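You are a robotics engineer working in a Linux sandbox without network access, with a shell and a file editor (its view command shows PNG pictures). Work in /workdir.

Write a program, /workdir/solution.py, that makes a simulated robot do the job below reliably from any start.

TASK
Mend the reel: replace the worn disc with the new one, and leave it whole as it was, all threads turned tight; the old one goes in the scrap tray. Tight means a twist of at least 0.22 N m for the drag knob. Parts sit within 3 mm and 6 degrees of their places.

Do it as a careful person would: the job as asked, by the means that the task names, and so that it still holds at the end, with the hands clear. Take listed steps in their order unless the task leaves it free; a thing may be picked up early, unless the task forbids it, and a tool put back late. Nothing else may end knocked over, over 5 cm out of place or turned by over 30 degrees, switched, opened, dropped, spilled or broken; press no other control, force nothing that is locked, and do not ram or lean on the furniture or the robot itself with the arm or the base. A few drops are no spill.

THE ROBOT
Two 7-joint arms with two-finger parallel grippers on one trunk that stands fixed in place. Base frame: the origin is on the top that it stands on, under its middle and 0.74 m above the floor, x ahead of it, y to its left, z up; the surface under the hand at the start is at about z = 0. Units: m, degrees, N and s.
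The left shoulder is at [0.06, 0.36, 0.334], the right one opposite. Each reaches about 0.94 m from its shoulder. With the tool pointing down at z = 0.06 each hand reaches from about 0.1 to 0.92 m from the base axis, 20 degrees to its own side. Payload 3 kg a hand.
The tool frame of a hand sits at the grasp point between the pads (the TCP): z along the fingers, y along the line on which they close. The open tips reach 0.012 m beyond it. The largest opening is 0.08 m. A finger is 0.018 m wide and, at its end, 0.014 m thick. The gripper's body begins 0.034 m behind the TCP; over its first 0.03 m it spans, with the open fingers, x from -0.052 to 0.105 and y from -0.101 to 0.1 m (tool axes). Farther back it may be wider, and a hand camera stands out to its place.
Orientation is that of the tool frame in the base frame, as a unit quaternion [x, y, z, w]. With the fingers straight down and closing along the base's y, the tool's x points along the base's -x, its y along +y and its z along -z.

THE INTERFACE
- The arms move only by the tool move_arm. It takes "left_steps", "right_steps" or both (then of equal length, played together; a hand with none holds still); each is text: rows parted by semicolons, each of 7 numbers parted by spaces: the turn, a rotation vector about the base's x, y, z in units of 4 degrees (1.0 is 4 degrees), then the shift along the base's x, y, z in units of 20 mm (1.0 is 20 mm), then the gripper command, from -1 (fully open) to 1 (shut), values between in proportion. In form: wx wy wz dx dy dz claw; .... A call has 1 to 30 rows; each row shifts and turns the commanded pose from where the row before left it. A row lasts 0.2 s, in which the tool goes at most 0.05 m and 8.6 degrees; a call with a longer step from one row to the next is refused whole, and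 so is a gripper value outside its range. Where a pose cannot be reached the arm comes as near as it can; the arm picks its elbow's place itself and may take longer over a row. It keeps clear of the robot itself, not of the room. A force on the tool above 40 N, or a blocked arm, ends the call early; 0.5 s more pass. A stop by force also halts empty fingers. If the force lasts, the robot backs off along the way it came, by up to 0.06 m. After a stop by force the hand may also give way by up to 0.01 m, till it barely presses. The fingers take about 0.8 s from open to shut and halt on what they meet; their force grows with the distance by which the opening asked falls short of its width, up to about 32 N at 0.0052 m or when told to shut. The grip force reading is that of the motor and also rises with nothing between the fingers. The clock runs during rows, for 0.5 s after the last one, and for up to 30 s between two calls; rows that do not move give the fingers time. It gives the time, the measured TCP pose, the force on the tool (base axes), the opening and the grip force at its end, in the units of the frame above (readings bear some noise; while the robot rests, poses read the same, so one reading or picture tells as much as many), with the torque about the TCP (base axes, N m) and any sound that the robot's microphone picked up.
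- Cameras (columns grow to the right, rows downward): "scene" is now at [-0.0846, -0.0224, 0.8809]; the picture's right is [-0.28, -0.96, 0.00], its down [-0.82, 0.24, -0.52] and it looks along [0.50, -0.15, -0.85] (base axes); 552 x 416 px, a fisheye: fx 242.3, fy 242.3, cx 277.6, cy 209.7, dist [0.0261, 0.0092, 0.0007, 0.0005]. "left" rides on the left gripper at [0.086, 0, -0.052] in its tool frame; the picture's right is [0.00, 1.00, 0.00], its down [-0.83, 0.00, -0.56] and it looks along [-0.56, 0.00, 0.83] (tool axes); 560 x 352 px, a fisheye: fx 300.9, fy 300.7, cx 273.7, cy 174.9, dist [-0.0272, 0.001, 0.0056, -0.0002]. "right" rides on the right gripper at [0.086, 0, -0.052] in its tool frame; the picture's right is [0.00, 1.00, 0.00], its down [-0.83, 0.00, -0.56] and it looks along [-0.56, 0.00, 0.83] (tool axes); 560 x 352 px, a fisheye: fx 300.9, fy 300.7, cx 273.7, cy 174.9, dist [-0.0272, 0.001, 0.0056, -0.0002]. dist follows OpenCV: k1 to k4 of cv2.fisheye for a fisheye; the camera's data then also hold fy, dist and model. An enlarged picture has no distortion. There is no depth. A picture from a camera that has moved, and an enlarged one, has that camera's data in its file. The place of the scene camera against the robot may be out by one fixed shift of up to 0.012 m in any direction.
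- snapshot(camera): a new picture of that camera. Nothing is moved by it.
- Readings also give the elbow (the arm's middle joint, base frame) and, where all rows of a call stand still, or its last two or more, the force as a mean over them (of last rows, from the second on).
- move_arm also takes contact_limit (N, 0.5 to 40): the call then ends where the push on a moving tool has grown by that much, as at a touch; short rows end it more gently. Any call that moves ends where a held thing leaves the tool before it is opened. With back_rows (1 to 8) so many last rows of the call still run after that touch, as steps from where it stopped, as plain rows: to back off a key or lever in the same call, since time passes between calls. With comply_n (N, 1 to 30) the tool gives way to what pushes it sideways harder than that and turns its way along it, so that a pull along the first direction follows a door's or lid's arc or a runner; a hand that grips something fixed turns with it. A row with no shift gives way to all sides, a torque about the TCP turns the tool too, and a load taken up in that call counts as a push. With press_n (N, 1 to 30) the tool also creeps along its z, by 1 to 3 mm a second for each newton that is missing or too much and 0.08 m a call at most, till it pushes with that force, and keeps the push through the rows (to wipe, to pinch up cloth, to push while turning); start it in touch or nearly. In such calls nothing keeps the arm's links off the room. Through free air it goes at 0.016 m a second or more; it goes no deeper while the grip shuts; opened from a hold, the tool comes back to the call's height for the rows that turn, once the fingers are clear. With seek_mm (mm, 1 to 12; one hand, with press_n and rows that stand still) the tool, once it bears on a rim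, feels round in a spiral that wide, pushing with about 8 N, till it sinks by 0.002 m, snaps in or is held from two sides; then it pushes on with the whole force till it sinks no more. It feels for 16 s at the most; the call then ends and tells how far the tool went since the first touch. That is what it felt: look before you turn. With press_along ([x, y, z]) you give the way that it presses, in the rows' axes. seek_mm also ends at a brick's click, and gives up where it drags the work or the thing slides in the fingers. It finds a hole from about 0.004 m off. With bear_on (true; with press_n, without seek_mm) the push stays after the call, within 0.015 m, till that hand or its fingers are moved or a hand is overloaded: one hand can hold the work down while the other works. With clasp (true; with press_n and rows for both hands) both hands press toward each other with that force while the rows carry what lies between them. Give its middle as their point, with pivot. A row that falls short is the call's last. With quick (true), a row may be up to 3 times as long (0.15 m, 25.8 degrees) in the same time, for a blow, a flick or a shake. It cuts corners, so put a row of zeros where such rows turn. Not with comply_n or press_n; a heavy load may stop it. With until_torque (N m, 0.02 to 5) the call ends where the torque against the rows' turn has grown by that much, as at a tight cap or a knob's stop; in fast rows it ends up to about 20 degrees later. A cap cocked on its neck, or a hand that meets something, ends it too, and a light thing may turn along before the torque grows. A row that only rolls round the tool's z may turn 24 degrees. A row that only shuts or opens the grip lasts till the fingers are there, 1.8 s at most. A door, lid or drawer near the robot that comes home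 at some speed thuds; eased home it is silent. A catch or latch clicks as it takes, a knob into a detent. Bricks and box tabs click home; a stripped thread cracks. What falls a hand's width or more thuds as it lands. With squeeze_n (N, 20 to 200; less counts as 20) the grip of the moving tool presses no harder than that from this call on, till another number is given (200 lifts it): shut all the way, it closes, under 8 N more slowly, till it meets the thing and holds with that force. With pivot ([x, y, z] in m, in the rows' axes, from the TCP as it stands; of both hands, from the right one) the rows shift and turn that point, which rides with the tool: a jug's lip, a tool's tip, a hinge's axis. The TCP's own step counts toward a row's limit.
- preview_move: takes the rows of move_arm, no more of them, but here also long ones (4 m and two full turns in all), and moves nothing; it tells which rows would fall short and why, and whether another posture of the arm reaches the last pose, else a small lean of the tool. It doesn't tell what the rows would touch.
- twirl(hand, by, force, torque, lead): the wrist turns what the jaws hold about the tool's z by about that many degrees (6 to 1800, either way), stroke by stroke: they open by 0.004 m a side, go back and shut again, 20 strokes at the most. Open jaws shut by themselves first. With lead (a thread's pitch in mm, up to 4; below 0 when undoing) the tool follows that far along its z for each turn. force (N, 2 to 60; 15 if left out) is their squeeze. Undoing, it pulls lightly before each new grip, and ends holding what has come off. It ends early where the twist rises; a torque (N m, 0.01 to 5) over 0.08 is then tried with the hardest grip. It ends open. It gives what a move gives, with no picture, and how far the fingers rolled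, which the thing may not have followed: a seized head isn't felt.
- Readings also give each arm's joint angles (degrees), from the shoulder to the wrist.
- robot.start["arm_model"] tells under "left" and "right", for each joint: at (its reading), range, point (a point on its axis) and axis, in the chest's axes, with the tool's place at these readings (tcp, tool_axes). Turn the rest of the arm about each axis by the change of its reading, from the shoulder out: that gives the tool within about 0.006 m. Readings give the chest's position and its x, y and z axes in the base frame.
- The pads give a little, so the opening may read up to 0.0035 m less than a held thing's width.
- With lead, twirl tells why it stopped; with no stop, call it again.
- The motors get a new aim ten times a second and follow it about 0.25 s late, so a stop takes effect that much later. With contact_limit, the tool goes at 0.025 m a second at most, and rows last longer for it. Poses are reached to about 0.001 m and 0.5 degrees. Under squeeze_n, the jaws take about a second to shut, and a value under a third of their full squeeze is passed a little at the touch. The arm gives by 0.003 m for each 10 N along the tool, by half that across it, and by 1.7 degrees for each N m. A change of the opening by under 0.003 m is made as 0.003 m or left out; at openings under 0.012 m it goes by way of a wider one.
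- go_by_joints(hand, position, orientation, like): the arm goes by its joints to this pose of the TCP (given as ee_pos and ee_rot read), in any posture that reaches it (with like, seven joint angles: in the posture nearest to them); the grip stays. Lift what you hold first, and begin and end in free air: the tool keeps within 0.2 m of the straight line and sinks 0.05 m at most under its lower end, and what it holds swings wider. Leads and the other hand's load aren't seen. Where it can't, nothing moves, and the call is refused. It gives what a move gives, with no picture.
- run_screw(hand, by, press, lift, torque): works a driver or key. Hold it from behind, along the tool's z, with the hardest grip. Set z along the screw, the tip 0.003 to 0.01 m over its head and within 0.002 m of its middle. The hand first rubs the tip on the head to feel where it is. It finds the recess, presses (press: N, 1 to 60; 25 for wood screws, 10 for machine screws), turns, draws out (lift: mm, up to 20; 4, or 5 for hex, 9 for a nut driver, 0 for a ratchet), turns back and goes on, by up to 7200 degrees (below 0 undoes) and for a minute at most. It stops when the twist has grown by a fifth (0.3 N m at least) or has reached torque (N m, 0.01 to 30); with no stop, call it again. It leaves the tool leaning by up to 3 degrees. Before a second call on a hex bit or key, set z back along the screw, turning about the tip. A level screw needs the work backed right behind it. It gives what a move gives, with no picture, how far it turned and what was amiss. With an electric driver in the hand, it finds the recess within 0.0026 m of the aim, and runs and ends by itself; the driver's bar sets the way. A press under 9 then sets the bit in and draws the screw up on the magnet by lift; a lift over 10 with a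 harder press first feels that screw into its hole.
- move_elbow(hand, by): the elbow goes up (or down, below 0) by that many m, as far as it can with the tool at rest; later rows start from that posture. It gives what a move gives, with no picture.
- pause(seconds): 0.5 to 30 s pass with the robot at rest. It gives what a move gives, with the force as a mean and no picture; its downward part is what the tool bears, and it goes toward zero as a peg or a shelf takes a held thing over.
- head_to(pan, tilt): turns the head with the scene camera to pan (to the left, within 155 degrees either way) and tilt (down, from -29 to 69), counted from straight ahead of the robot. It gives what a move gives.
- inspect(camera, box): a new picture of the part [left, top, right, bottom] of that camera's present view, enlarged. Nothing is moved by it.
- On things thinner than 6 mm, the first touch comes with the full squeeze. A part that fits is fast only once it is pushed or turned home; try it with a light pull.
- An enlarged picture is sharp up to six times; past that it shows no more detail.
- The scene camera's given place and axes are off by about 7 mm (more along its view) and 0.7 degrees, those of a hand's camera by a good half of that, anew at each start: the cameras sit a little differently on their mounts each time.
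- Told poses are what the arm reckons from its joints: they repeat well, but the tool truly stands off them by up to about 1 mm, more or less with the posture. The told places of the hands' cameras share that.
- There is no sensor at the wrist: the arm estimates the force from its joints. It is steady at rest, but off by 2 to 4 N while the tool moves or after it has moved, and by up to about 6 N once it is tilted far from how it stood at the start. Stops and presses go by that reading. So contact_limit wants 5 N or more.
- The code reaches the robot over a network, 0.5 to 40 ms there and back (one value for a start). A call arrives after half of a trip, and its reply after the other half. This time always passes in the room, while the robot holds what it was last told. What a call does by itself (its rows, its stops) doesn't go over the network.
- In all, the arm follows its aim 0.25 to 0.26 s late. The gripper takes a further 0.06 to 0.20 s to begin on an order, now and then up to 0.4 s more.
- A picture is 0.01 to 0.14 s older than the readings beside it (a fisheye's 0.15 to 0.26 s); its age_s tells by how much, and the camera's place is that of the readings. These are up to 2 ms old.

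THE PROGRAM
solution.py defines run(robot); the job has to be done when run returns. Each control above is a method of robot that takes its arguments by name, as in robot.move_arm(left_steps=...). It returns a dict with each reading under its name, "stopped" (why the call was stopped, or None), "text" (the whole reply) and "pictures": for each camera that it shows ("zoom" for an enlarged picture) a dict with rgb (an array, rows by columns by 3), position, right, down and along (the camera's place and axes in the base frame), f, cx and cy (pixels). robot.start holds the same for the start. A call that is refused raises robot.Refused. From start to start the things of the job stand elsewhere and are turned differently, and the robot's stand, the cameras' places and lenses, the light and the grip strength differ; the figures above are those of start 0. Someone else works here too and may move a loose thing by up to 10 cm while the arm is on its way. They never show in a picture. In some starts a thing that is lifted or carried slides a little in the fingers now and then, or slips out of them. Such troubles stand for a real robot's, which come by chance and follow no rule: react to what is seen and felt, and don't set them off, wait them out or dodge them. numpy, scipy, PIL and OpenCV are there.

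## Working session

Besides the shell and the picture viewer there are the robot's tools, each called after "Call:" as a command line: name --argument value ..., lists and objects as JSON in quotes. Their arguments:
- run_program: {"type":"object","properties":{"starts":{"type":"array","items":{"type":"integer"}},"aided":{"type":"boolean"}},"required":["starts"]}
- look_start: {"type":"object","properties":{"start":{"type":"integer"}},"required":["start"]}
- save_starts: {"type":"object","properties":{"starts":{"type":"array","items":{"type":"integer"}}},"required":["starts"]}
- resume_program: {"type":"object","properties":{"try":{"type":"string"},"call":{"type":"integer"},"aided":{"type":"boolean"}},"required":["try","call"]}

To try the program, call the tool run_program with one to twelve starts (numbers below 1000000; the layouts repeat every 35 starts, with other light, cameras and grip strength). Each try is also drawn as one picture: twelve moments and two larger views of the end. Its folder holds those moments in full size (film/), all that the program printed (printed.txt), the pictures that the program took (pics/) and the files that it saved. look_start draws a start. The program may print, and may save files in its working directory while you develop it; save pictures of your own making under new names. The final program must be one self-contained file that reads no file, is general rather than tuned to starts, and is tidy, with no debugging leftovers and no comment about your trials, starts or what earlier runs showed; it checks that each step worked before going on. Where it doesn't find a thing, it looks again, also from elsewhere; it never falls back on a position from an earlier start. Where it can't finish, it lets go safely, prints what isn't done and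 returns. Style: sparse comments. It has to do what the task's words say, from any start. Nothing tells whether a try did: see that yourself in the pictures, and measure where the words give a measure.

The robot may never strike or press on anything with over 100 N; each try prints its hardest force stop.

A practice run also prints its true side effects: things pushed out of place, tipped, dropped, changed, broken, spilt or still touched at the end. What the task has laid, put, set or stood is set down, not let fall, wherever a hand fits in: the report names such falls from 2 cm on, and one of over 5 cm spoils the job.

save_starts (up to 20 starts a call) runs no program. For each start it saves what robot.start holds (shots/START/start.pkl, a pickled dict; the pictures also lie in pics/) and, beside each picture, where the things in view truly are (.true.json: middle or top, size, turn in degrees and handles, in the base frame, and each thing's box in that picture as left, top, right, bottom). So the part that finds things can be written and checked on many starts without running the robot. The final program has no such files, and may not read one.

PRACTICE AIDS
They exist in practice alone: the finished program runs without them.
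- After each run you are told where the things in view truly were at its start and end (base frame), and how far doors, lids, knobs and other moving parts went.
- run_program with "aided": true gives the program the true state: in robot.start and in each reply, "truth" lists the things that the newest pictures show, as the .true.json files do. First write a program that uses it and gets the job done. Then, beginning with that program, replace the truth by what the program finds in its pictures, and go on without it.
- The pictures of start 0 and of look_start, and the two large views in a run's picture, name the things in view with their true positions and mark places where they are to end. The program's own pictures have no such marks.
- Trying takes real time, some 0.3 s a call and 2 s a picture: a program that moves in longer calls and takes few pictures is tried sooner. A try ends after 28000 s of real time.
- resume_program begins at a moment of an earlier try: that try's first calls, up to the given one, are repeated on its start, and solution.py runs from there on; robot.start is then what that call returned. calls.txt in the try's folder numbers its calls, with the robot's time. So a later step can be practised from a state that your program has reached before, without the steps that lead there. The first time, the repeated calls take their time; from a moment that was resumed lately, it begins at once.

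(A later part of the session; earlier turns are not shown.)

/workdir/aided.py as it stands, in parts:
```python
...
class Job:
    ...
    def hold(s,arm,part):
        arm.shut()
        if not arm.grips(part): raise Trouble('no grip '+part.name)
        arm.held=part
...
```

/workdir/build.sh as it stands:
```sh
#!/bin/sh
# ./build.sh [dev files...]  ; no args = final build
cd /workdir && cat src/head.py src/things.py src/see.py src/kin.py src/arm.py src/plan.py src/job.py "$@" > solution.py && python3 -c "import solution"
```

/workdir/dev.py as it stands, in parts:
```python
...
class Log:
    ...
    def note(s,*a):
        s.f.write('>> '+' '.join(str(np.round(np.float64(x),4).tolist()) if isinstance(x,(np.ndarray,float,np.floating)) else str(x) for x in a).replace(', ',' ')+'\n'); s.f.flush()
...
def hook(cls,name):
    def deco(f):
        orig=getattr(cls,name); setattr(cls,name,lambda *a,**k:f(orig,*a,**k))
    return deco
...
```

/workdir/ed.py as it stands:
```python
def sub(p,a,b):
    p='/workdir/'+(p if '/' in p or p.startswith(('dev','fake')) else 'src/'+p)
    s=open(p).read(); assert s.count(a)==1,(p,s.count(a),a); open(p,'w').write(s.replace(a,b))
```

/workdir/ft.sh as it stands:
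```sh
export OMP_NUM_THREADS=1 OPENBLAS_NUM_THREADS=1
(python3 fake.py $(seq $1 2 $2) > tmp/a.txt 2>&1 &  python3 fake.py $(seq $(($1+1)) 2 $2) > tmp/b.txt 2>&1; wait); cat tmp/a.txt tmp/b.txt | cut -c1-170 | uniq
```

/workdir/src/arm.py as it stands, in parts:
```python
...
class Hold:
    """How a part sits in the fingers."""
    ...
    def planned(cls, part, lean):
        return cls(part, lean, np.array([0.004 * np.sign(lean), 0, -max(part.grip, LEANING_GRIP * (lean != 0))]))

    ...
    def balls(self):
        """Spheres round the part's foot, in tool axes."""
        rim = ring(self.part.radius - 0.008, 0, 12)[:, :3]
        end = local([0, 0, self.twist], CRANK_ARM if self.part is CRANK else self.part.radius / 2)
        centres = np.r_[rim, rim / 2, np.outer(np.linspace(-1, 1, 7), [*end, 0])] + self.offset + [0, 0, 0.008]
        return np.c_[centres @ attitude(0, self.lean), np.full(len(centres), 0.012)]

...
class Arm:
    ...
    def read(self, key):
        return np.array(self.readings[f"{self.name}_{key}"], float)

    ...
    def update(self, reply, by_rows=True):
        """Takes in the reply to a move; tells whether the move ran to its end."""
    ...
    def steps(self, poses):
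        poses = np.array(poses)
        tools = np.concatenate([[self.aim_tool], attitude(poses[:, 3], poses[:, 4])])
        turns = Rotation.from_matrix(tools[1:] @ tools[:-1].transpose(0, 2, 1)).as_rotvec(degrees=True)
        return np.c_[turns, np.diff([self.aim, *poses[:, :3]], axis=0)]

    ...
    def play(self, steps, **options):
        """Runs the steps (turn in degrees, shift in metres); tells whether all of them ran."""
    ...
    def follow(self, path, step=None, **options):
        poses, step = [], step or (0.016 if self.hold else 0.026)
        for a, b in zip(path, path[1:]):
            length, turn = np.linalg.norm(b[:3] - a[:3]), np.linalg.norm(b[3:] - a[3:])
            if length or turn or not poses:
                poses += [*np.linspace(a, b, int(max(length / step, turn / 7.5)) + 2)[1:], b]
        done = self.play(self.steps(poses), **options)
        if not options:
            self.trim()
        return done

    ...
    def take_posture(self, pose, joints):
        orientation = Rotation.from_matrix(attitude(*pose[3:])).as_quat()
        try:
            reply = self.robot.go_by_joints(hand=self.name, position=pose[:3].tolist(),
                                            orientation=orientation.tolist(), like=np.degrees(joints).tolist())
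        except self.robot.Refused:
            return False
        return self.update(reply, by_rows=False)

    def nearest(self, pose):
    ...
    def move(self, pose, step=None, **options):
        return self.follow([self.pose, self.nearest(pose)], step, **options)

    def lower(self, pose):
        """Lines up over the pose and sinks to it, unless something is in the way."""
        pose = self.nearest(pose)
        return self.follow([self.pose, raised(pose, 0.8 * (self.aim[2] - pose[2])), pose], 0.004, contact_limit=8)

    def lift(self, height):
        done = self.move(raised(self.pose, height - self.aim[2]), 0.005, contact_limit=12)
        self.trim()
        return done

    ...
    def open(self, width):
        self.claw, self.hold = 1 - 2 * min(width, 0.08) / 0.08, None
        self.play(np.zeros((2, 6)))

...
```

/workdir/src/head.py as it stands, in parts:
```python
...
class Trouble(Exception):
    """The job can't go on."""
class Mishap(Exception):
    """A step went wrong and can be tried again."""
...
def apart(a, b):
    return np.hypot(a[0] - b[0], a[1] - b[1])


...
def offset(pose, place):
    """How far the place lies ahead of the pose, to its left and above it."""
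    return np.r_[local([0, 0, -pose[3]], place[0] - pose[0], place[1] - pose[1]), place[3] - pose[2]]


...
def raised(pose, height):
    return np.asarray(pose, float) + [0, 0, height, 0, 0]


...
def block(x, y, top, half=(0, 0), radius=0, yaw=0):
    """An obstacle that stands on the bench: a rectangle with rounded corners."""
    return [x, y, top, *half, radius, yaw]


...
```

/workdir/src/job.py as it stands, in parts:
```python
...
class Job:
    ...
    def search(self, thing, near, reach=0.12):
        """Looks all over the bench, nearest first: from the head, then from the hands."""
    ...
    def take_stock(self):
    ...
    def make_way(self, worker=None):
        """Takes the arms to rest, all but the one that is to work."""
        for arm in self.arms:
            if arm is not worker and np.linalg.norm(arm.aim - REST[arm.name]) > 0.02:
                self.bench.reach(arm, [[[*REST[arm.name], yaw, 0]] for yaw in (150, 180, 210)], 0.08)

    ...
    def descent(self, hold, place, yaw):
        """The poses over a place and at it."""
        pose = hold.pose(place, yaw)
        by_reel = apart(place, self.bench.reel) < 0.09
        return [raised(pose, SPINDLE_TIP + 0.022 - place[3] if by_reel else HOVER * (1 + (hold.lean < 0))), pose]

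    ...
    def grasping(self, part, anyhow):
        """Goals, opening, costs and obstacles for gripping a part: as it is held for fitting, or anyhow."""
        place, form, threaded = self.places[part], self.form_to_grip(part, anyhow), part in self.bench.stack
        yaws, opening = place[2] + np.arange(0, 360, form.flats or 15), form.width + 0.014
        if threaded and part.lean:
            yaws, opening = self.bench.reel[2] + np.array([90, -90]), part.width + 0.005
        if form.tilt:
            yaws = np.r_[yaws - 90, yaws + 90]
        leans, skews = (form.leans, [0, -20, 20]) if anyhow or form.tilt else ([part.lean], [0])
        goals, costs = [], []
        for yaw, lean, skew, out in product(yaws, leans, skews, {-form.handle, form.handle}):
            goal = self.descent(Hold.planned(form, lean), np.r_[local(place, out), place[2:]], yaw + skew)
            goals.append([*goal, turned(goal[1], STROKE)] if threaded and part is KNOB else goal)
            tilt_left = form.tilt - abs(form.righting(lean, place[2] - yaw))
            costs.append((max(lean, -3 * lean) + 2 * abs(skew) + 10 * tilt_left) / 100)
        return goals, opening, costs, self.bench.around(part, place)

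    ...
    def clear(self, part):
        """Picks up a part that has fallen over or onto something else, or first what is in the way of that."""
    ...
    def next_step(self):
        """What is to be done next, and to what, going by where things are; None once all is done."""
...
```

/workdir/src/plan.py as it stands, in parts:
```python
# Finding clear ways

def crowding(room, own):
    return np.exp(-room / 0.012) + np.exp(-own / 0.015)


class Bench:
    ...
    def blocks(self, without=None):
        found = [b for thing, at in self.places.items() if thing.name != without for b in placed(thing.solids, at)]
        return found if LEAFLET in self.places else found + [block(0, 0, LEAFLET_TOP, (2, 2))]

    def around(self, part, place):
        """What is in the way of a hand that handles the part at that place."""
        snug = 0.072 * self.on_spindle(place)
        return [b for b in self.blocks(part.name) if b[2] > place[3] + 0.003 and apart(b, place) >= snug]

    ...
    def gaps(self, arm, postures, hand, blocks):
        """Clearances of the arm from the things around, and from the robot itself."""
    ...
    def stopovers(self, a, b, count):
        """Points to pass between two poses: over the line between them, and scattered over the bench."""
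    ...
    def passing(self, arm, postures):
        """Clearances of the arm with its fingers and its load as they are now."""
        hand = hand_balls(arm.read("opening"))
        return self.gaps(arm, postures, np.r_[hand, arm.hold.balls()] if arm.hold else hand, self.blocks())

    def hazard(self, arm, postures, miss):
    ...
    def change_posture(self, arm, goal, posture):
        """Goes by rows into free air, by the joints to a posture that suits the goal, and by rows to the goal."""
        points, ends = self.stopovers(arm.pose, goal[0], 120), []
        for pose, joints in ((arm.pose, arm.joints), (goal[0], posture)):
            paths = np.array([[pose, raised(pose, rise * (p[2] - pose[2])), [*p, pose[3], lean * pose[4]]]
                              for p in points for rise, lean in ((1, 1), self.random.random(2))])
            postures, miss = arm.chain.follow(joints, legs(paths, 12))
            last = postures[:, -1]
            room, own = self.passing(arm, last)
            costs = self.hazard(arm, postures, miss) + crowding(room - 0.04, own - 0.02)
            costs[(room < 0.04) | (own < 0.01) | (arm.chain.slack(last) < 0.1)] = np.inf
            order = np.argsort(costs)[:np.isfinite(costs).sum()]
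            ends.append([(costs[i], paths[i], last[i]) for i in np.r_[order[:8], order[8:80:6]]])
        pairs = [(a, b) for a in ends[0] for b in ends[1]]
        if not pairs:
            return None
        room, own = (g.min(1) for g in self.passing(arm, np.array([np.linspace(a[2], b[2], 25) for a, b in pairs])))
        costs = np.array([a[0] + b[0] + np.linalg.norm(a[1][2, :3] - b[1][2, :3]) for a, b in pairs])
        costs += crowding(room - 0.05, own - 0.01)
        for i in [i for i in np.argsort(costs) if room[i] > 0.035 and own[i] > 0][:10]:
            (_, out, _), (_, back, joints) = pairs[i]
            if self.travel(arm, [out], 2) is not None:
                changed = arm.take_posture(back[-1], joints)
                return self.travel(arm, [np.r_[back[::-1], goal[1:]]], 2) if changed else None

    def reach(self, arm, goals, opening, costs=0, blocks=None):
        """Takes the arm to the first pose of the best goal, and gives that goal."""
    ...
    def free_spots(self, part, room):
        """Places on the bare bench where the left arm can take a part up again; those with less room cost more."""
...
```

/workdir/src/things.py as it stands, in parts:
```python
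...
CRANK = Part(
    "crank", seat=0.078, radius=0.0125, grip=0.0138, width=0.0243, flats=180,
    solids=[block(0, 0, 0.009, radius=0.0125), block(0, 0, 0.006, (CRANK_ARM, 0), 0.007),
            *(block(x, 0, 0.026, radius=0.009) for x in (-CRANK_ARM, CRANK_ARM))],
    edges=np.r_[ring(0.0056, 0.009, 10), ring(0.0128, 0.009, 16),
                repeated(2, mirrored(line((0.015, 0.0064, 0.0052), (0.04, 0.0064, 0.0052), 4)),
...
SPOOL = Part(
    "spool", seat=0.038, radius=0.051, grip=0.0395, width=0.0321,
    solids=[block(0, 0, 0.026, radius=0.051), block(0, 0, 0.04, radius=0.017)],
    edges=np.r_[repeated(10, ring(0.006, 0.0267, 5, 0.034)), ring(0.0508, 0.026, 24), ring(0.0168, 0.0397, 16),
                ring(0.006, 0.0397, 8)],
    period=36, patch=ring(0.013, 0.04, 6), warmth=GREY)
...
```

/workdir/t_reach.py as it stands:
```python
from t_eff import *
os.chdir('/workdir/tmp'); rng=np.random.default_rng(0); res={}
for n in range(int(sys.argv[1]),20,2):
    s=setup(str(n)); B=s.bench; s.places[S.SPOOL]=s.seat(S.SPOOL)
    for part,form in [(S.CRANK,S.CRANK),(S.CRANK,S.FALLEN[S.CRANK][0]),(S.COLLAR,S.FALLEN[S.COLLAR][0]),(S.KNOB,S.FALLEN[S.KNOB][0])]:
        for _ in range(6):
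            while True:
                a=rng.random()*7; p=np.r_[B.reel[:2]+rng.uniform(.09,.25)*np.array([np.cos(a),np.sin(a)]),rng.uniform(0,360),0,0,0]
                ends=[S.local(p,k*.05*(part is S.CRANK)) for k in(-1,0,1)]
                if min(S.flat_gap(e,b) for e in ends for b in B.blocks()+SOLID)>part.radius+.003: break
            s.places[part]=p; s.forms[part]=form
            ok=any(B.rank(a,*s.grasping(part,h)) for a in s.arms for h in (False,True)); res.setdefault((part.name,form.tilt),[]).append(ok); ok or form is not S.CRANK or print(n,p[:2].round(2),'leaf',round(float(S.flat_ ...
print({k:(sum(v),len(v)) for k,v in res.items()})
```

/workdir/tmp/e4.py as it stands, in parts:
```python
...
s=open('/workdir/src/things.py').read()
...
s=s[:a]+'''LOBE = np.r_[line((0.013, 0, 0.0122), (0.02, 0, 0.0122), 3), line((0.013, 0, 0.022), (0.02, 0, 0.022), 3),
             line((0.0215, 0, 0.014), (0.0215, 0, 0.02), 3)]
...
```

```bash
cd /workdir && cat > tip2.py <<'EOF'

# test rig: lays the crank on its side at random places, several times
_st=dict(n=0,on=False); _rnd=np.random.default_rng()
@hook(Job,'note')
def _(orig,s,m):
    Log.it.note('MISHAP',m); print(str(m).replace('the ','')[:16],end='; '); s.unsure=True
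    if isinstance(m,Dropped): s.places[m.part]=m.place*[1,1,1,0,0,0]; s.lost.add(m.part)
@hook(Job,'next_step')
def _(orig,s):
    step=orig(s); part=CRANK
    if part in s.bench.stack or step[0]==s.clear or step[1] is not SPOOL: return step
    if _st['on']: print('UP',s.tries[s.clear,part],'t',Log.it.T['reel crank']['tilt'],end=' | '); s.tries.clear(); _st['on']=False
    if _st['n']>=4: print(); raise Trouble('rig done')
    arm=s.left; s.make_way(arm); s.bench.whim=0; _st['n']+=1
    for side in(.05,-.05):
        try:
            place=s.places[part]; hold=Hold.planned(part,50); hold.offset[1]=side; arm.open(part.width+.006)
            goals=[raised(s.descent(hold,place,place[2]+90+y),.005) for y in (0,180)]
            hover,pose=s.bench.reach(arm,goals,part.width+.014,0,s.bench.around(part,place))
        except OutOfReach: continue
        arm.lower(pose); arm.claw=1.; arm.play(np.zeros((3,6)),squeeze_n=30); arm.lift(hover[2]); del s.places[part]
        hold.lean=-32; hold.twist=place[2]-pose[3]; arm.gripped=.015; arm.hold=hold
        spots,_=s.bench.free_spots(part,.015); spots=spots[apart(spots.T,s.bench.reel)<.24]; spots=spots[_rnd.choice(len(spots),14)]; spots[:,2]+=_rnd.uniform(-8,8)
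        hover,pose=s.bench.reach(arm,[s.descent(hold,p,p[2]-hold.twist) for p in spots],.04,_rnd.random(14)*9)
        arm.move(raised(pose,_rnd.uniform(.006,.03))); s.places[part]=hold.place(pose)
        arm.open(part.width+.016); arm.move(hover); Log.it.snapshot(camera='left'); print('t',Log.it.T['reel crank']['tilt'],end=' '); _st['on']=True
        s.lost.add(part); s.take_stock(); return s.next_step()
    print('norig'); raise Trouble('rig done')
Job.give_up=lambda s,r:print(r)
EOF
./build.sh dev.py tip2.py
```

```text
(no output)
```

Call:
run_program --starts '[20,21,22,23,25,27,28,30]' --aided true

```text
start 20: the program ran to its end; ended at 865 s after 364 calls; force stops 0; side effects: none; picture: runs/035_start20/film.png
truly, at the start (base frame, m): new disc middle [0.215, -0.298, 0.005], turned -177.0 degrees; line spool middle [0.22, -0.1, 0.058], turned -90.0 degrees; reel crank middle [0.22, -0.1, 0.091], turned -90.0 degrees; brass collar middle [0.22, -0.1, 0.092], turned -90.0 degrees; drag knob middle [0.22, -0.1, 0.109], turned -90.0 degrees; scrap top [0.144, 0.118, 0.004], turned -51.0 degrees; leaflet middle [0.468, -0.129, 0.133], turned -108.0 degrees
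truly, at the end (base frame, m): new disc middle [0.215, -0.298, 0.005], turned -177.0 degrees; line spool middle [0.22, -0.1, 0.058], turned -90.0 degrees; reel crank middle [0.431, 0.345, 0.013], turned -26.0 degrees; brass collar middle [0.35, -0.02, 0.005], turned 53.0 degrees; drag knob middle [0.39, 0.141, 0.012], turned 46.0 degrees; worn disc middle [0.22, -0.1, 0.033], turned -90.0 degrees; scrap top [0.144, 0.118, 0.004], turned -51.0 degrees; scrap tray middle [0.144, 0.118, 0.011], turned -51.0 degrees
t 108 UP 1 t 0 | t 90 fingers don't ge; fingers don't ge; fingers don't ge; UP 4 t 0 | t 108 UP 1 t 0 | t 108 UP 1 t 0 | 
rig done
t 864.6 cpu 146

start 21: the program ran to its end; ended at 875 s after 367 calls; force stops 0; side effects: none; picture: runs/035_start21/film.png
truly, at the start (base frame, m): new disc middle [0.483, -0.285, 0.005], turned 171.0 degrees; line spool middle [0.297, -0.127, 0.058], turned -45.0 degrees; reel crank middle [0.297, -0.127, 0.091], turned -45.0 degrees; brass collar middle [0.297, -0.127, 0.092], turned -45.0 degrees; drag knob middle [0.297, -0.127, 0.109], turned -45.0 degrees; scrap top [0.157, 0.0, 0.004], turned -33.0 degrees; leaflet middle [0.509, 0.02, 0.133], turned -47.0 degrees
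truly, at the end (base frame, m): new disc middle [0.483, -0.285, 0.005], turned 171.0 degrees; line spool middle [0.297, -0.127, 0.058], turned -45.0 degrees; reel crank middle [0.413, -0.305, 0.013], turned -95.0 degrees; drag knob middle [0.332, -0.291, 0.012], turned -45.0 degrees; scrap top [0.157, 0.0, 0.004], turned -33.0 degrees; leaflet middle [0.509, 0.02, 0.133], turned -47.0 degrees; scrap tray middle [0.157, 0.0, 0.011], turned -33.0 degrees
crank left finge; t 90 UP 1 t 0 | left arm finds n; t 108 fingers don't ge; UP 3 t 0 | t 108 UP 1 t 0 | 
rig done
t 874.9 cpu 164

start 22: the program ran to its end; ended at 281 s after 130 calls; force stops 0; side effects: none; picture: runs/035_start22/film.png
truly, at the start (base frame, m): new disc middle [0.155, -0.234, 0.005], turned 115.0 degrees; line spool middle [0.297, -0.127, 0.058], turned -45.0 degrees; reel crank middle [0.297, -0.127, 0.091], turned -45.0 degrees; brass collar middle [0.297, -0.127, 0.092], turned -45.0 degrees; drag knob middle [0.297, -0.127, 0.109], turned -45.0 degrees; scrap top [0.101, 0.102, 0.004], turned -66.0 degrees; leaflet middle [0.407, 0.114, 0.133], turned -41.0 degrees
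truly, at the end (base frame, m): new disc middle [0.155, -0.234, 0.005], turned 115.0 degrees; line spool middle [0.297, -0.127, 0.058], turned -45.0 degrees; reel crank middle [0.361, -0.317, 0.013], turned 0.0 degrees; brass collar middle [0.403, -0.247, 0.005], turned 98.0 degrees; scrap top [0.101, 0.102, 0.004], turned -66.0 degrees; leaflet middle [0.407, 0.114, 0.133], turned -41.0 degrees
norig
rig done
t 280.5 cpu 30

start 23: the program ran to its end; ended at 737 s after 317 calls; force stops 0; side effects: none; picture: runs/035_start23/film.png
truly, at the start (base frame, m): new disc middle [0.267, -0.335, 0.005], turned 61.0 degrees; line spool middle [0.22, -0.1, 0.058], turned -90.0 degrees; reel crank middle [0.22, -0.1, 0.091], turned -90.0 degrees; brass collar middle [0.22, -0.1, 0.092], turned -90.0 degrees; drag knob middle [0.22, -0.1, 0.109], turned -90.0 degrees; scrap top [0.072, 0.157, 0.004], turned -59.0 degrees; leaflet middle [0.476, -0.101, 0.133], turned -86.0 degrees
truly, at the end (base frame, m): new disc middle [0.267, -0.335, 0.005], turned 61.0 degrees; line spool middle [0.22, -0.1, 0.058], turned -90.0 degrees; reel crank middle [0.302, 0.099, 0.013], turned -70.0 degrees; brass collar middle [0.29, -0.22, 0.005], turned 80.0 degrees; drag knob middle [0.33, -0.261, 0.012], turned 137.0 degrees; worn disc middle [0.22, -0.1, 0.033], turned -90.0 degrees; scrap top [0.072, 0.157, 0.004], turned -59.0 degrees; scrap tray middle [0.072, 0.157, 0.011], turned -59.0 degrees; leaflet middle [0.476, -0.101, 0.133], turned -86.0 degrees
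t 90 UP 1 t 0 | t 108 UP 1 t 0 | t 108 UP 1 t 0 | t 108 UP 1 t 0 | 
rig done
t 737.5 cpu 118

start 25: the program ran to its end; ended at 564 s after 283 calls; force stops 0; side effects: none; picture: runs/035_start25/film.png
truly, at the start (base frame, m): new disc middle [0.262, -0.339, 0.005], turned 158.0 degrees; line spool middle [0.32, -0.1, 0.058], turned -90.0 degrees; reel crank middle [0.32, -0.1, 0.091], turned -90.0 degrees; brass collar middle [0.32, -0.1, 0.092], turned -90.0 degrees; drag knob middle [0.32, -0.1, 0.109], turned -90.0 degrees; scrap top [0.187, 0.062, 0.004], turned -55.0 degrees; leaflet middle [0.556, -0.015, 0.133], turned -77.0 degrees
truly, at the end (base frame, m): new disc middle [0.262, -0.34, 0.005], turned 158.0 degrees; line spool middle [0.32, -0.1, 0.058], turned -90.0 degrees; reel crank middle [0.249, -0.254, 0.013], turned -95.0 degrees; brass collar middle [0.33, 0.04, 0.005], turned -83.0 degrees; drag knob middle [0.451, -0.199, 0.012], turned 138.0 degrees; scrap top [0.188, 0.063, 0.004], turned -54.0 degrees
t 108 UP 1 t 0 | crank left finge; t 0 UP 1 t 0 | norig
rig done
t 564.1 cpu 104

start 27: the program ran to its end; ended at 586 s after 238 calls; force stops 0; side effects: none; picture: runs/035_start27/film.png
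truly, at the start (base frame, m): new disc middle [0.302, -0.488, 0.005], turned 71.0 degrees; line spool middle [0.32, -0.2, 0.058], turned -90.0 degrees; reel crank middle [0.32, -0.2, 0.091], turned -90.0 degrees; brass collar middle [0.32, -0.2, 0.092], turned -90.0 degrees; drag knob middle [0.32, -0.2, 0.109], turned -90.0 degrees; scrap top [0.197, 0.011, 0.004], turned -54.0 degrees; leaflet middle [0.581, -0.116, 0.133], turned -85.0 degrees
truly, at the end (base frame, m): new disc middle [0.302, -0.488, 0.005], turned 71.0 degrees; line spool middle [0.32, -0.2, 0.058], turned -90.0 degrees; reel crank middle [0.126, -0.162, 0.012], turned -174.0 degrees; brass collar middle [0.29, -0.061, 0.005], turned -142.0 degrees; drag knob middle [0.39, 0.08, 0.012], turned 91.0 degrees; scrap top [0.197, 0.011, 0.004], turned -54.0 degrees
t 0 UP 0 t 0 | t 108 fingers don't ge; fingers don't ge; fingers don't ge; fingers don't ge; UP 4 t 90 | norig
rig done
t 585.6 cpu 111

start 28: the program ran to its end; ended at 1034 s after 440 calls; force stops 0; side effects: none; picture: runs/035_start28/film.png
truly, at the start (base frame, m): new disc middle [0.394, -0.241, 0.005], turned 77.0 degrees; line spool middle [0.297, -0.127, 0.058], turned -45.0 degrees; reel crank middle [0.297, -0.127, 0.091], turned -45.0 degrees; brass collar middle [0.297, -0.127, 0.092], turned -45.0 degrees; drag knob middle [0.297, -0.127, 0.109], turned -45.0 degrees; scrap top [0.069, 0.12, 0.004], turned -42.0 degrees; leaflet middle [0.41, 0.154, 0.133], turned -48.0 degrees
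truly, at the end (base frame, m): new disc middle [0.394, -0.241, 0.005], turned 77.0 degrees; line spool middle [0.297, -0.127, 0.058], turned -45.0 degrees; reel crank middle [0.643, -0.111, 0.013], turned 103.0 degrees; brass collar middle [0.432, -0.162, 0.005], turned 145.0 degrees; drag knob middle [0.447, -0.09, 0.012], turned -133.0 degrees; scrap top [0.069, 0.12, 0.004], turned -42.0 degrees; leaflet middle [0.41, 0.154, 0.133], turned -48.0 degrees
t 90 fingers don't ge; UP 2 t 0 | t 90 fingers don't ge; fingers have mis; fingers have mis; UP 4 t 0 | t 108 UP 1 t 0 | t 108 fingers don't ge; UP 2 t 0 | 
rig done
t 1033.8 cpu 213

start 30: the program ran to its end; ended at 851 s after 376 calls; force stops 0; side effects: none; picture: runs/035_start30/film.png
truly, at the start (base frame, m): new disc middle [0.276, -0.462, 0.005], turned 8.0 degrees; line spool middle [0.27, -0.15, 0.058], turned -90.0 degrees; reel crank middle [0.27, -0.15, 0.091], turned -90.0 degrees; brass collar middle [0.27, -0.15, 0.092], turned -90.0 degrees; drag knob middle [0.27, -0.15, 0.109], turned -90.0 degrees; scrap top [0.138, 0.034, 0.004], turned -108.0 degrees; leaflet middle [0.497, -0.225, 0.133], turned -109.0 degrees
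truly, at the end (base frame, m): new disc middle [0.276, -0.462, 0.005], turned 8.0 degrees; line spool middle [0.27, -0.15, 0.058], turned -90.0 degrees; reel crank middle [0.417, 0.295, 0.013], turned 49.0 degrees; brass collar middle [0.3, -0.01, 0.005], turned -99.0 degrees; drag knob middle [0.522, 0.19, 0.012], turned -179.0 degrees; worn disc middle [0.27, -0.15, 0.033], turned -90.0 degrees; scrap top [0.138, 0.034, 0.004], turned -108.0 degrees; scrap tray middle [0.138, 0.034, 0.011], turned -108.0 degrees
t 90 UP 1 t 0 | left arm finds n; t 108 UP 2 t 0 | left arm finds n; 
rig done
t 850.6 cpu 154
```

```bash
cd /workdir; for r in 20 21 27 28; do echo == $r; python3 - $r <<'EOF'
import sys,re
L=open(f'/workdir/runs/035_start{sys.argv[1]}/log.txt').read().split('\n'); T=''; sees=[]; mv=''
for l in L:
    m=re.search(r'TRUTH.*reel crank ([^;]*)',l)
    if m: T=m.group(1)
    if l.startswith('>> see') and 'crank' in l: sees.append(l); Tb=T
    if 'contact=8' in l: mv=l
    if 'MISHAP the fingers' in l:
        tag=sees[-1].split()[2]; c=[s for s in sees if s.split()[2]==tag]; b=max(c,key=lambda s:float(s.split()[5]))
        print(Tb.replace(',',''),'|',' '.join(s.split()[5][1:] for s in c),' '.join(b.split()[3:10]),'|',re.sub(r' Tz.*|mo | \d+r contact=8 t\d+','',mv))
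EOF
done
```

```text
== 20
[0.309 0.098 0.012] y-21.0 t90 | .28 .30 .51 .40 left crank@90 0.51 [0.3126 0.1065 0.0] [-920.0 | #200 l [0.2683 0.1268 0.0221] [-130.4 50] F[0.2 -1.2 -1.0]
[0.309 0.098 0.012] y-17.0 t90 | .27 .29 .52 .42 left crank@90 0.52 [0.311 0.1064 0.0] [-917.0 | #215 l [0.2657 0.1246 0.0217] [-127.2 50] F[0.8 0.0 -2.2]
[0.309 0.098 0.012] y-15.0 t90 | .25 .28 .52 .42 left crank@90 0.52 [0.3107 0.1058 0.0] [-915.0 | #230 l [0.2636 0.1222 0.0221] [-124.9 50] F[0.6 -0.8 -1.3]
== 21
[0.126 -0.197 0.011] y25.0 t108 | .18 .20 .37 .47 left crank@108 0.47 [0.1219 -0.1876 0.0] [207.0 | #301 l [0.0766 -0.2063 0.0281] [96.3 -30] F[-2.3 0.2 2.0]
== 27
[0.126 -0.158 0.011] y-172.0 t108 | .24 .29 .41 .48 left crank@108 0.48 [0.1238 -0.1498 0.0] [-172.0 | #181 l [0.1723 -0.1398 0.0297] [118.1 -30] F[0.3 -2.3 1.4]
[0.126 -0.158 0.011] y-172.0 t108 | .25 .32 .39 .49 left crank@108 0.49 [0.124 -0.1496 0.0] [-172.0 | #196 l [0.1712 -0.1384 0.0288] [117.7 -30] F[-0.1 1.0 1.7]
[0.126 -0.158 0.011] y-172.0 t108 | .26 .29 .40 .50 left crank@108 0.50 [0.1245 -0.1495 0.0] [-173.0 | #211 l [0.076 -0.1512 0.0283] [76.7 -30] F[-0.9 -0.8 -0.7]
[0.127 -0.162 0.012] y-173.0 t90 | .29 .38 .44 .35 left crank@90 0.44 [0.1238 -0.1536 0.0] [-170.0 | #227 l [0.1715 -0.1422 0.0248] [120.5 -30] F[-0.2 0.4 3.6]
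== 28
[0.288 -0.304 0.012] y82.0 t90 | .27 .44 .45 .41 left crank@90 0.45 [0.295 -0.3049 0.0] [-633.0 | #181 l [0.2956 -0.3538 0.0242] [16.6 -30] F[-0.8 1.7 -0.6]
[0.292 0.059 0.012] y-79.0 t90 | .28 .28 .51 .41 left crank@90 0.51 [0.2833 0.0567 0.0] [-800.0 | #237 l [0.2719 0.1037 0.0229] [30.3 50] F[1.1 -0.3 5.6]
[0.292 0.059 0.012] y-81.0 t90 | .29 .32 .54 .43 left crank@90 0.54 [0.2837 0.057 0.0] [-802.0 | #252 l [0.2721 0.1039 0.02] [29.0 50] F[1.2 2.2 7.0]
[0.289 0.063 0.011] y-96.0 t108 | .28 .31 .47 .60 left crank@108 0.60 [0.2805 0.0642 0.0] [-816.0 | #270 l [0.2722 0.0163 0.0164] [-25.7 50] F[-0.4 3.4 4.7]
[0.241 -0.302 0.011] y76.0 t108 | .23 .25 .36 .47 left crank@108 0.47 [0.2483 -0.3048 0.0] [-1004.0 | #413 l [0.2399 -0.3531 0.0293] [6.6 -30] F[-0.6 1.6 -0.1]
```

```bash
cd /workdir && python3 - <<'EOF'
import re,glob,collections
C=collections.Counter()
for f in glob.glob('/workdir/runs/035_*/log.txt')+glob.glob('/workdir/runs/02[89]_*/log.txt'):
    L=open(f).read().split('\n'); T=None
    for i,l in enumerate(L):
        m=re.search(r'TRUTH.*reel crank \[[^\]]*, ([-0-9.]+)\] y([-0-9.]+) t(\d+)',l)
        if m: T=[float(x) for x in m.groups()]
        if 'STEP' in l: step=l
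        if 'contact=8' in l and T and T[2]>80 and 'crank' in step and T[0]<.014:
            y,lean=map(float,re.search(r'\] \[([-0-9.]+) ([-0-9]+)\]',l).groups()); sk=abs((y-T[1])%180-90)
            C[(int(lean),'skew' if sk>10 else 'square','bad' if any('MISHAP the fing' in x for x in L[i+1:i+4]) else 'ok')]+=1
print(sorted(C.items()))
EOF
grep -n "skews" src/job.py
```

```text
[((-30, 'skew', 'bad'), 7), ((-30, 'skew', 'ok'), 2), ((-30, 'square', 'ok'), 3), ((-25, 'skew', 'ok'), 1), ((-25, 'square', 'bad'), 3), ((-25, 'square', 'ok'), 2), ((0, 'skew', 'bad'), 1), ((0, 'square', 'ok'), 1), ((35, 'skew', 'ok'), 1), ((35, 'square', 'bad'), 1), ((50, 'skew', 'bad'), 4), ((50, 'skew', 'ok'), 5), ((50, 'square', 'ok'), 13), ((51, 'skew', 'ok'), 1)]
200:        leans, skews = (form.leans, [0, -20, 20]) if anyhow or form.tilt else ([part.lean], [0])
202:        for yaw, lean, skew, out in product(yaws, leans, skews, {-form.handle, form.handle}):
```

```bash
cd /workdir && cat > tmp/e8.py <<'EOF'
import sys; sys.path.insert(0,'/workdir')
from ed import sub
sub('job.py', '''        leans, skews = (form.leans, [0, -20, 20]) if anyhow or form.tilt else ([part.lean], [0])
''', '''        leans, play = (form.leans, 8 if form.handle else 20) if anyhow or form.tilt else ([part.lean], 0)
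''')
sub('job.py', "product(yaws, leans, skews, {", "product(yaws, leans, {0, -play, play}, {")
sub('job.py', "+ 2 * abs(skew) +", "+ 40 * (skew != 0) +")
EOF
python3 tmp/e8.py && ./build.sh dev.py && export OMP_NUM_THREADS=1 OPENBLAS_NUM_THREADS=1 && (timeout 500 python3 t_reach.py 0 > tmp/a.txt 2>&1 & timeout 500 python3 t_reach.py 1 > tmp/b.txt 2>&1; wait); cat tmp/a.txt tmp/b.txt | cut -c1-600; ./build.sh dev.py tip2.py
```

```text
{('crank', 0): (60, 60), ('crank', 90): (59, 60), ('brass collar', 90): (45, 60), ('drag knob', 44): (44, 60)}
1 [ 0.1  -0.26] leaf 0.37 r 0.23 | {('crank', 0): (59, 60), ('crank', 90): (59, 60), ('brass collar', 90): (39, 60), ('drag knob', 44): (43, 60)}
```

Call:
run_program --starts '[20,21,24,27,28,29]' --aided true

```text
start 20: the program ran to its end; ended at 760 s after 318 calls; force stops 0; side effects: none; picture: runs/036_start20/film.png
truly, at the start (base frame, m): new disc middle [0.215, -0.298, 0.005], turned -177.0 degrees; line spool middle [0.22, -0.1, 0.058], turned -90.0 degrees; reel crank middle [0.22, -0.1, 0.091], turned -90.0 degrees; brass collar middle [0.22, -0.1, 0.092], turned -90.0 degrees; drag knob middle [0.22, -0.1, 0.109], turned -90.0 degrees; scrap top [0.144, 0.118, 0.004], turned -51.0 degrees; leaflet middle [0.468, -0.129, 0.133], turned -108.0 degrees
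truly, at the end (base frame, m): new disc middle [0.215, -0.298, 0.005], turned -177.0 degrees; line spool middle [0.22, -0.1, 0.058], turned -90.0 degrees; reel crank middle [0.429, 0.334, 0.013], turned -174.0 degrees; brass collar middle [0.351, -0.02, 0.005], turned 54.0 degrees; drag knob middle [0.391, 0.1, 0.012], turned 91.0 degrees; worn disc middle [0.22, -0.1, 0.033], turned -90.0 degrees; scrap top [0.144, 0.118, 0.004], turned -51.0 degrees; scrap tray middle [0.144, 0.118, 0.011], turned -51.0 degrees
t 108 UP 1 t 0 | crank left finge; t 108 crank left finge; UP 2 t 0 | t 108 crank left finge; UP 2 t 0 | 
rig done
t 759.5 cpu 132

start 21: the program ran to its end; ended at 414 s after 176 calls; force stops 0; side effects: none; picture: runs/036_start21/film.png
truly, at the start (base frame, m): new disc middle [0.483, -0.285, 0.005], turned 171.0 degrees; line spool middle [0.297, -0.127, 0.058], turned -45.0 degrees; reel crank middle [0.297, -0.127, 0.091], turned -45.0 degrees; brass collar middle [0.297, -0.127, 0.092], turned -45.0 degrees; drag knob middle [0.297, -0.127, 0.109], turned -45.0 degrees; scrap top [0.157, 0.0, 0.004], turned -33.0 degrees; leaflet middle [0.509, 0.02, 0.133], turned -47.0 degrees
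truly, at the end (base frame, m): new disc middle [0.483, -0.285, 0.005], turned 171.0 degrees; line spool middle [0.297, -0.127, 0.058], turned -45.0 degrees; reel crank middle [0.312, -0.345, 0.013], turned -50.0 degrees; brass collar middle [0.389, -0.205, 0.005], turned -99.0 degrees; drag knob middle [0.347, -0.249, 0.012], turned -44.0 degrees; scrap top [0.157, 0.0, 0.004], turned -33.0 degrees
left arm finds n; crank left finge; norig
rig done
t 414.0 cpu 63

start 24: the program ran to its end; ended at 284 s after 131 calls; force stops 0; side effects: none; picture: runs/036_start24/film.png
truly, at the start (base frame, m): new disc middle [0.494, -0.321, 0.005], turned 9.0 degrees; line spool middle [0.297, -0.127, 0.058], turned -45.0 degrees; reel crank middle [0.297, -0.127, 0.091], turned -45.0 degrees; brass collar middle [0.297, -0.127, 0.092], turned -45.0 degrees; drag knob middle [0.297, -0.127, 0.109], turned -45.0 degrees; scrap top [0.086, 0.127, 0.004], turned -54.0 degrees; leaflet middle [0.505, 0.109, 0.133], turned -45.0 degrees
truly, at the end (base frame, m): new disc middle [0.494, -0.321, 0.005], turned 9.0 degrees; line spool middle [0.297, -0.127, 0.058], turned -45.0 degrees; reel crank middle [0.373, -0.276, 0.013], turned 0.0 degrees; brass collar middle [0.417, -0.207, 0.005], turned 82.0 degrees; drag knob middle [0.46, -0.079, 0.012], turned -135.0 degrees; scrap top [0.086, 0.127, 0.004], turned -54.0 degrees; leaflet middle [0.505, 0.109, 0.133], turned -45.0 degrees
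norig
rig done
t 283.9 cpu 36

start 27: the program ran to its end; ended at 1065 s after 426 calls; force stops 0; side effects: none; picture: runs/036_start27/film.png
truly, at the start (base frame, m): new disc middle [0.302, -0.488, 0.005], turned 71.0 degrees; line spool middle [0.32, -0.2, 0.058], turned -90.0 degrees; reel crank middle [0.32, -0.2, 0.091], turned -90.0 degrees; brass collar middle [0.32, -0.2, 0.092], turned -90.0 degrees; drag knob middle [0.32, -0.2, 0.109], turned -90.0 degrees; scrap top [0.197, 0.011, 0.004], turned -54.0 degrees; leaflet middle [0.581, -0.116, 0.133], turned -85.0 degrees
truly, at the end (base frame, m): new disc middle [0.302, -0.488, 0.005], turned 71.0 degrees; line spool middle [0.32, -0.2, 0.058], turned -90.0 degrees; reel crank middle [0.491, 0.24, 0.013], turned -5.0 degrees; brass collar middle [0.291, -0.06, 0.005], turned -143.0 degrees; drag knob middle [0.389, 0.08, 0.012], turned 91.0 degrees; scrap top [0.197, 0.011, 0.004], turned -54.0 degrees; scrap tray middle [0.197, 0.011, 0.011], turned -54.0 degrees; leaflet middle [0.581, -0.116, 0.133], turned -85.0 degrees
left arm finds n; t 108 UP 2 t 0 | t 108 UP 1 t 0 | t 108 fingers don't ge; fingers don't ge; fingers don't ge; UP 4 t 0 | 
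rig done
t 1064.5 cpu 289

start 28: the program ran to its end; ended at 541 s after 265 calls; force stops 1, the hardest at 51 N; side effects: none; picture: runs/036_start28/film.png
truly, at the start (base frame, m): new disc middle [0.394, -0.241, 0.005], turned 77.0 degrees; line spool middle [0.297, -0.127, 0.058], turned -45.0 degrees; reel crank middle [0.297, -0.127, 0.091], turned -45.0 degrees; brass collar middle [0.297, -0.127, 0.092], turned -45.0 degrees; drag knob middle [0.297, -0.127, 0.109], turned -45.0 degrees; scrap top [0.069, 0.12, 0.004], turned -42.0 degrees; leaflet middle [0.41, 0.154, 0.133], turned -48.0 degrees
truly, at the end (base frame, m): new disc middle [0.394, -0.241, 0.005], turned 77.0 degrees; line spool middle [0.297, -0.127, 0.058], turned -45.0 degrees; reel crank middle [0.167, -0.207, 0.011], turned 70.0 degrees; drag knob middle [0.445, -0.091, 0.012], turned -134.0 degrees; worn disc middle [0.297, -0.127, 0.033], turned -45.0 degrees; scrap top [0.069, 0.12, 0.004], turned -42.0 degrees
t 108 UP 1 t 0 | t 108 row 1 steps fart; row 1 steps fart; row 1 steps fart; row 1 steps fart; row 1 steps fart; row 1 steps fart; row 1 steps fart; row 1 steps fart; row 1 steps fart; row 1 steps fart; row 1 steps fart; row 1 steps fart; row 1 steps fart; row 1 steps fart; row 1 steps fart; too much has gone wrong
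t 539.2 cpu 97

start 29: the program ran to its end; ended at 756 s after 350 calls; force stops 0; side effects: none; picture: runs/036_start29/film.png
truly, at the start (base frame, m): new disc middle [0.25, -0.383, 0.005], turned 133.0 degrees; line spool middle [0.32, -0.2, 0.058], turned -90.0 degrees; reel crank middle [0.32, -0.2, 0.091], turned -90.0 degrees; brass collar middle [0.32, -0.2, 0.092], turned -90.0 degrees; drag knob middle [0.32, -0.2, 0.109], turned -90.0 degrees; scrap top [0.237, 0.034, 0.004], turned -116.0 degrees; leaflet middle [0.552, -0.207, 0.133], turned -92.0 degrees
truly, at the end (base frame, m): new disc middle [0.25, -0.383, 0.005], turned 133.0 degrees; line spool middle [0.32, -0.2, 0.058], turned -90.0 degrees; reel crank middle [0.516, 0.236, 0.013], turned -49.0 degrees; brass collar middle [0.288, -0.061, 0.005], turned -89.0 degrees; drag knob middle [0.445, 0.102, 0.012], turned 138.0 degrees; scrap top [0.237, 0.034, 0.004], turned -116.0 degrees; scrap tray middle [0.237, 0.034, 0.011], turned -116.0 degrees
t 0 UP 0 t 0 | left arm finds n; t 108 UP 2 t 0 | t 108 UP 1 t 0 | 
rig done
t 755.6 cpu 165
```

```bash
cd /workdir; n=$(grep -n "REFUSED" runs/036_start28/log.txt | head -1 | cut -d: -f1); head -$((n+3)) runs/036_start28/log.txt | grep -v "^>> see" | sed -E 's/^ +TRUTH .*reel crank ([^;]*).*/   T \1/' | grep -v TRUTH | tail -16 | cut -c1-330; grep -n "above\|40 N" runs/036_start28/log.txt | cut -c1-300; echo; grep -B1 "MISHAP the fingers" runs/036_start27/log.txt | grep "^#" | cut -c1-130; grep "TRUTH.*reel crank" runs/036_start27/log.txt | sed -E 's/^ +TRUTH .*reel crank ([^;]*).*/\1/' | tail -9
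```

```text
#237 go r  t534 [0.4192 -0.4478 0.0648] [167.9 14] F[1.3 0.3 -1.0] Tz-0.1 o0.0294 g0.1 
#238 preview_move 10r right hand would fall short: row 4, 5, 6, 7, 8, 9, 10 (row 4: the arm would meet the robot's body; short by 0.006 m and 1.0 degrees; no clear posture reaches the last pose from here; it does with the 
#239 preview_move 19r right hand would fall short: row 13, 14, 15, 16, 17, 18, 19 (row 13: the arm would meet the robot's body; short by 0.006 m and 1.0 degrees; no clear posture reaches the last pose from here; it does wi
#240 preview_move 19r right hand would fall short: row 13, 14, 15, 16, 17, 18, 19 (row 13: the arm would meet the robot's body; short by 0.012 m and 1.0 degrees; no clear posture reaches the last pose from here; it does wi
#241 preview_move 19r right hand would fall short: row 13, 14, 15, 16, 17, 18, 19 (row 13: the arm would meet the robot's body; short by 0.011 m and 1.0 degrees; no clear posture reaches the last pose from here; it does wi
#242 preview_move 19r right hand would fall short: row 13, 14, 15, 16, 17, 18, 19 (row 13: the arm would meet the robot's body; short by 0.012 m and 0.0 degrees; no clear posture reaches the last pose from here; it does wi
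#244 mo r 2r t537 [0.4192 -0.4481 0.0647] [168.0 14] F[0.6 0.0 -1.4] Tz-0.07 o0.0294 g0.0 
#245 go r  t539 [0.3352 -0.4494 0.0235] [-158.3 36] F[0.9 -0.9 1.6] Tz-0.05 o0.0292 g0.1 stopped (right hand): the force on the tool passed its limit at 51 N (the readings are from after the stop)
#246 preview_move 19r right hand would fall short: row 14, 15, 16, 17, 18, 19 (row 14: the arm would meet the robot's body; short by 0.019 m and 0.0 degrees; no clear posture reaches the last pose from here; it does with t
#247 preview_move 19r right hand would fall short: row 11, 12, 13, 14, 15, 16, 17, 18, 19 (row 11: the arm would meet the robot's body; short by 0.004 m and 1.0 degrees; no clear posture reaches the last pose from here; it
#248 preview_move 19r right hand would fall short: row 13, 14, 15, 16, 17, 18, 19 (row 13: the arm would meet the robot's body; short by 0.005 m and 0.0 degrees; no clear posture reaches the last pose from here; it does wi
#249 preview_move 19r right hand would fall short: row 12, 13, 14, 15, 16, 17, 18, 19 (row 12: the arm would meet the robot's body; short by 0.034 m and 4.0 degrees; no clear posture reaches the last pose from here; it doe
#251 move_arm {'right_steps': '-4.2726 -1.7045 3.3443 0.0000 0.0000 1.0250 0.2625; 0.0000 0.0000 0.0000 0.0000 0.0 REFUSED row 1 steps farther than a row can; nothing moved
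>> MISHAP row 1 steps farther than a row can; nothing moved
#252 move_arm {'right_steps': '-4.2726 -1.7045 3.3443 0.0000 0.0000 0.2222 0.2625; 0.0000 0.0000 0.0000 0.0000 0.0 REFUSED row 1 steps farther than a row can; nothing moved
>> MISHAP row 1 steps farther than a row can; nothing moved

#386 mo l 15r contact=8 t946 [0.2142 -0.1537 0.0267] [-61.3 50] F[-0.9 -0.8 1.4] Tz0.19 o0.0289 g0.1 stopped in row 14 (left hand)
#401 mo l 15r contact=8 t992 [0.213 -0.1532 0.0234] [-61.8 50] F[-1.4 -1.3 3.9] Tz0.39 o0.0289 g0.1 stopped in row 14 (left hand):
[0.175, -0.185, 0.011] y27.0 t108
[0.177, -0.188, 0.012] y28.0 t90
[0.176, -0.189, 0.012] y28.0 t90
[0.177, -0.189, 0.108] y28.0 t90
[0.425, 0.153, 0.104] y2.0 t28
[0.489, 0.242, 0.057] y-6.0 t15
[0.489, 0.242, 0.022] y-6.0 t12
[0.49, 0.241, 0.019] y-7.0 t8
[0.491, 0.24, 0.013] y-5.0 t0
```

```bash
cd /workdir && cat > tmp/e9.py <<'EOF'
import sys; sys.path.insert(0,'/workdir')
from ed import sub
sub('arm.py', '''        done = self.play(self.steps(poses), **options)
''', '''        first, *others = self.steps(poses)
        count = int(np.linalg.norm(first[:3]) / 8) + 1
        done = self.play([first / count] * count + others, **options)
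''')
sub('arm.py', '''        return self.update(reply, by_rows=False)
''', '''        if not self.update(reply, by_rows=False):
            raise Mishap(f"the {self.name} arm was held up")
        return True
''')
sub('plan.py', '''        return self.gaps(arm, postures, np.r_[hand, arm.hold.balls()] if arm.hold else hand, self.blocks())
''', '''        hand = np.r_[hand, arm.hold.balls()] if arm.hold else hand
        return self.gaps(arm, postures, hand, self.blocks() + [block(0, 0, 0, (2, 2))])
''')
sub('plan.py', '''        points, ends = self.stopovers(arm.pose, goal[0], 120), []
''', '''        points, ends = np.maximum(self.stopovers(arm.pose, goal[0], 120), [-1, -1, FREE_AIR]), []
''')
sub('plan.py', '''# Finding clear ways
''', '''# Finding clear ways

FREE_AIR = 0.18  # the least height for a move by the joints, in which the tool may sink and tilt

''')
EOF
python3 tmp/e9.py && head -8 src/plan.py && ./build.sh dev.py; grep -h "^#[0-9]* go " runs/02[0-9]*/log.txt runs/03*/log.txt | awk '{gsub(/\]/,"",$7); print $7}' | sort -n | tr '\n' ' '; timeout 570 sh ft.sh 0 11
```

```text
# Finding clear ways

FREE_AIR = 0.18  # the least height for a move by the joints, in which the tool may sink and tilt


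def crowding(room, own):
    return np.exp(-room / 0.012) + np.exp(-own / 0.015)

0.0235 0.0648 0.0684 0.1196 0.1198 0.1203 0.1277 0.1452 0.1453 0.1456 0.1459 0.146 0.146 0.146 0.1495 0.1495 0.1497 0.1498 0.1498 0.1499 0.1502 0.1503 0.1504 0.1505 0.1558 0.1582 0.1752 0.1802 0.1846 0.185 0.1902 0.2066 0.2146 0.2146 0.2147 0.2148 0.2258 0.2262 0.2263 0.2323 0.2431 0.2495 0.2592 0.2593 0.2593 0.2594 0.2595 0.2595 0.26 0.26 0.2601 0.2604 0.2677 0.2678 0.2694 0.2789 0.2852 0.3017 0.3036 0.3074 0.3106 0.3169 0.3195 0.3301 0.3352 0.3421 0.3436 0.3451 0.3469 0.3478 0.3481 0.3551 0.3582 0.3631 0.3657 0.3701 0.3718 0.3776 0.3795 0.3798 0.3798 0.3801 0.3801 0.3809 0.3815 0.3821 0.3837 0.384 0.3921 0.3948 0.3953 0.3954 0.3962 0.3966 0.3982 0.4056 0.4056 0.4111 0.4139 0.4251 0.4252 0.4312 0.4393 0.4393 0.4395 0.4395 0.4395 0.4395 0.4395 0.4395 0.4396 0.4396 0.4396 0.4397 0.4397 0.4397 0.4397 0.4397 0.4397 0.4397 0.4398 0.4398 0.4398 0.4398 0.4398 0.4399 0.4399 0.4399 0.44 0.44 0.44 0.44 0.4401 0.4401 0.4401 0.4401 0.4401 0.4401 0.4401 0.4402 0.4402 0.4402 0.4402 0.4402 0.4402 0.4402 0.4403 0.4403 0.4403 0.4403 0.4404 0.4404 0.4404 0.4404 0.4404 0.4405 0.4406 0 ok 54 437 gbj 0 0 carry 3.5 top 0.20 
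2 ok 55 420 gbj 0 0 carry 2.3 top 0.17 
4 ok 59 501 gbj 1 0 carry 3.9 top 0.20 l:pick:0
6 ok 56 435 gbj 0 0 carry 4.6 top 0.35 
8 ok 52 411 gbj 0 0 carry 2.5 top 0.29 
10 ok 59 441 gbj 0 0 carry 2.5 top 0.17 
1 ok 58 443 gbj 0 0 carry 3.1 top 0.17 
3 ok 56 460 gbj 0 0 carry 3.9 top 0.19 
5 ok 63 462 gbj 0 0 carry 2.8 top 0.17 l:pick:0
7 ok 61 457 gbj 0 0 carry 3.5 top 0.17 l:pick:0
9 ok 55 438 gbj 0 0 carry 3.3 top 0.19 
11 ok 61 471 gbj 0 0 carry 3.3 top 0.26 
```

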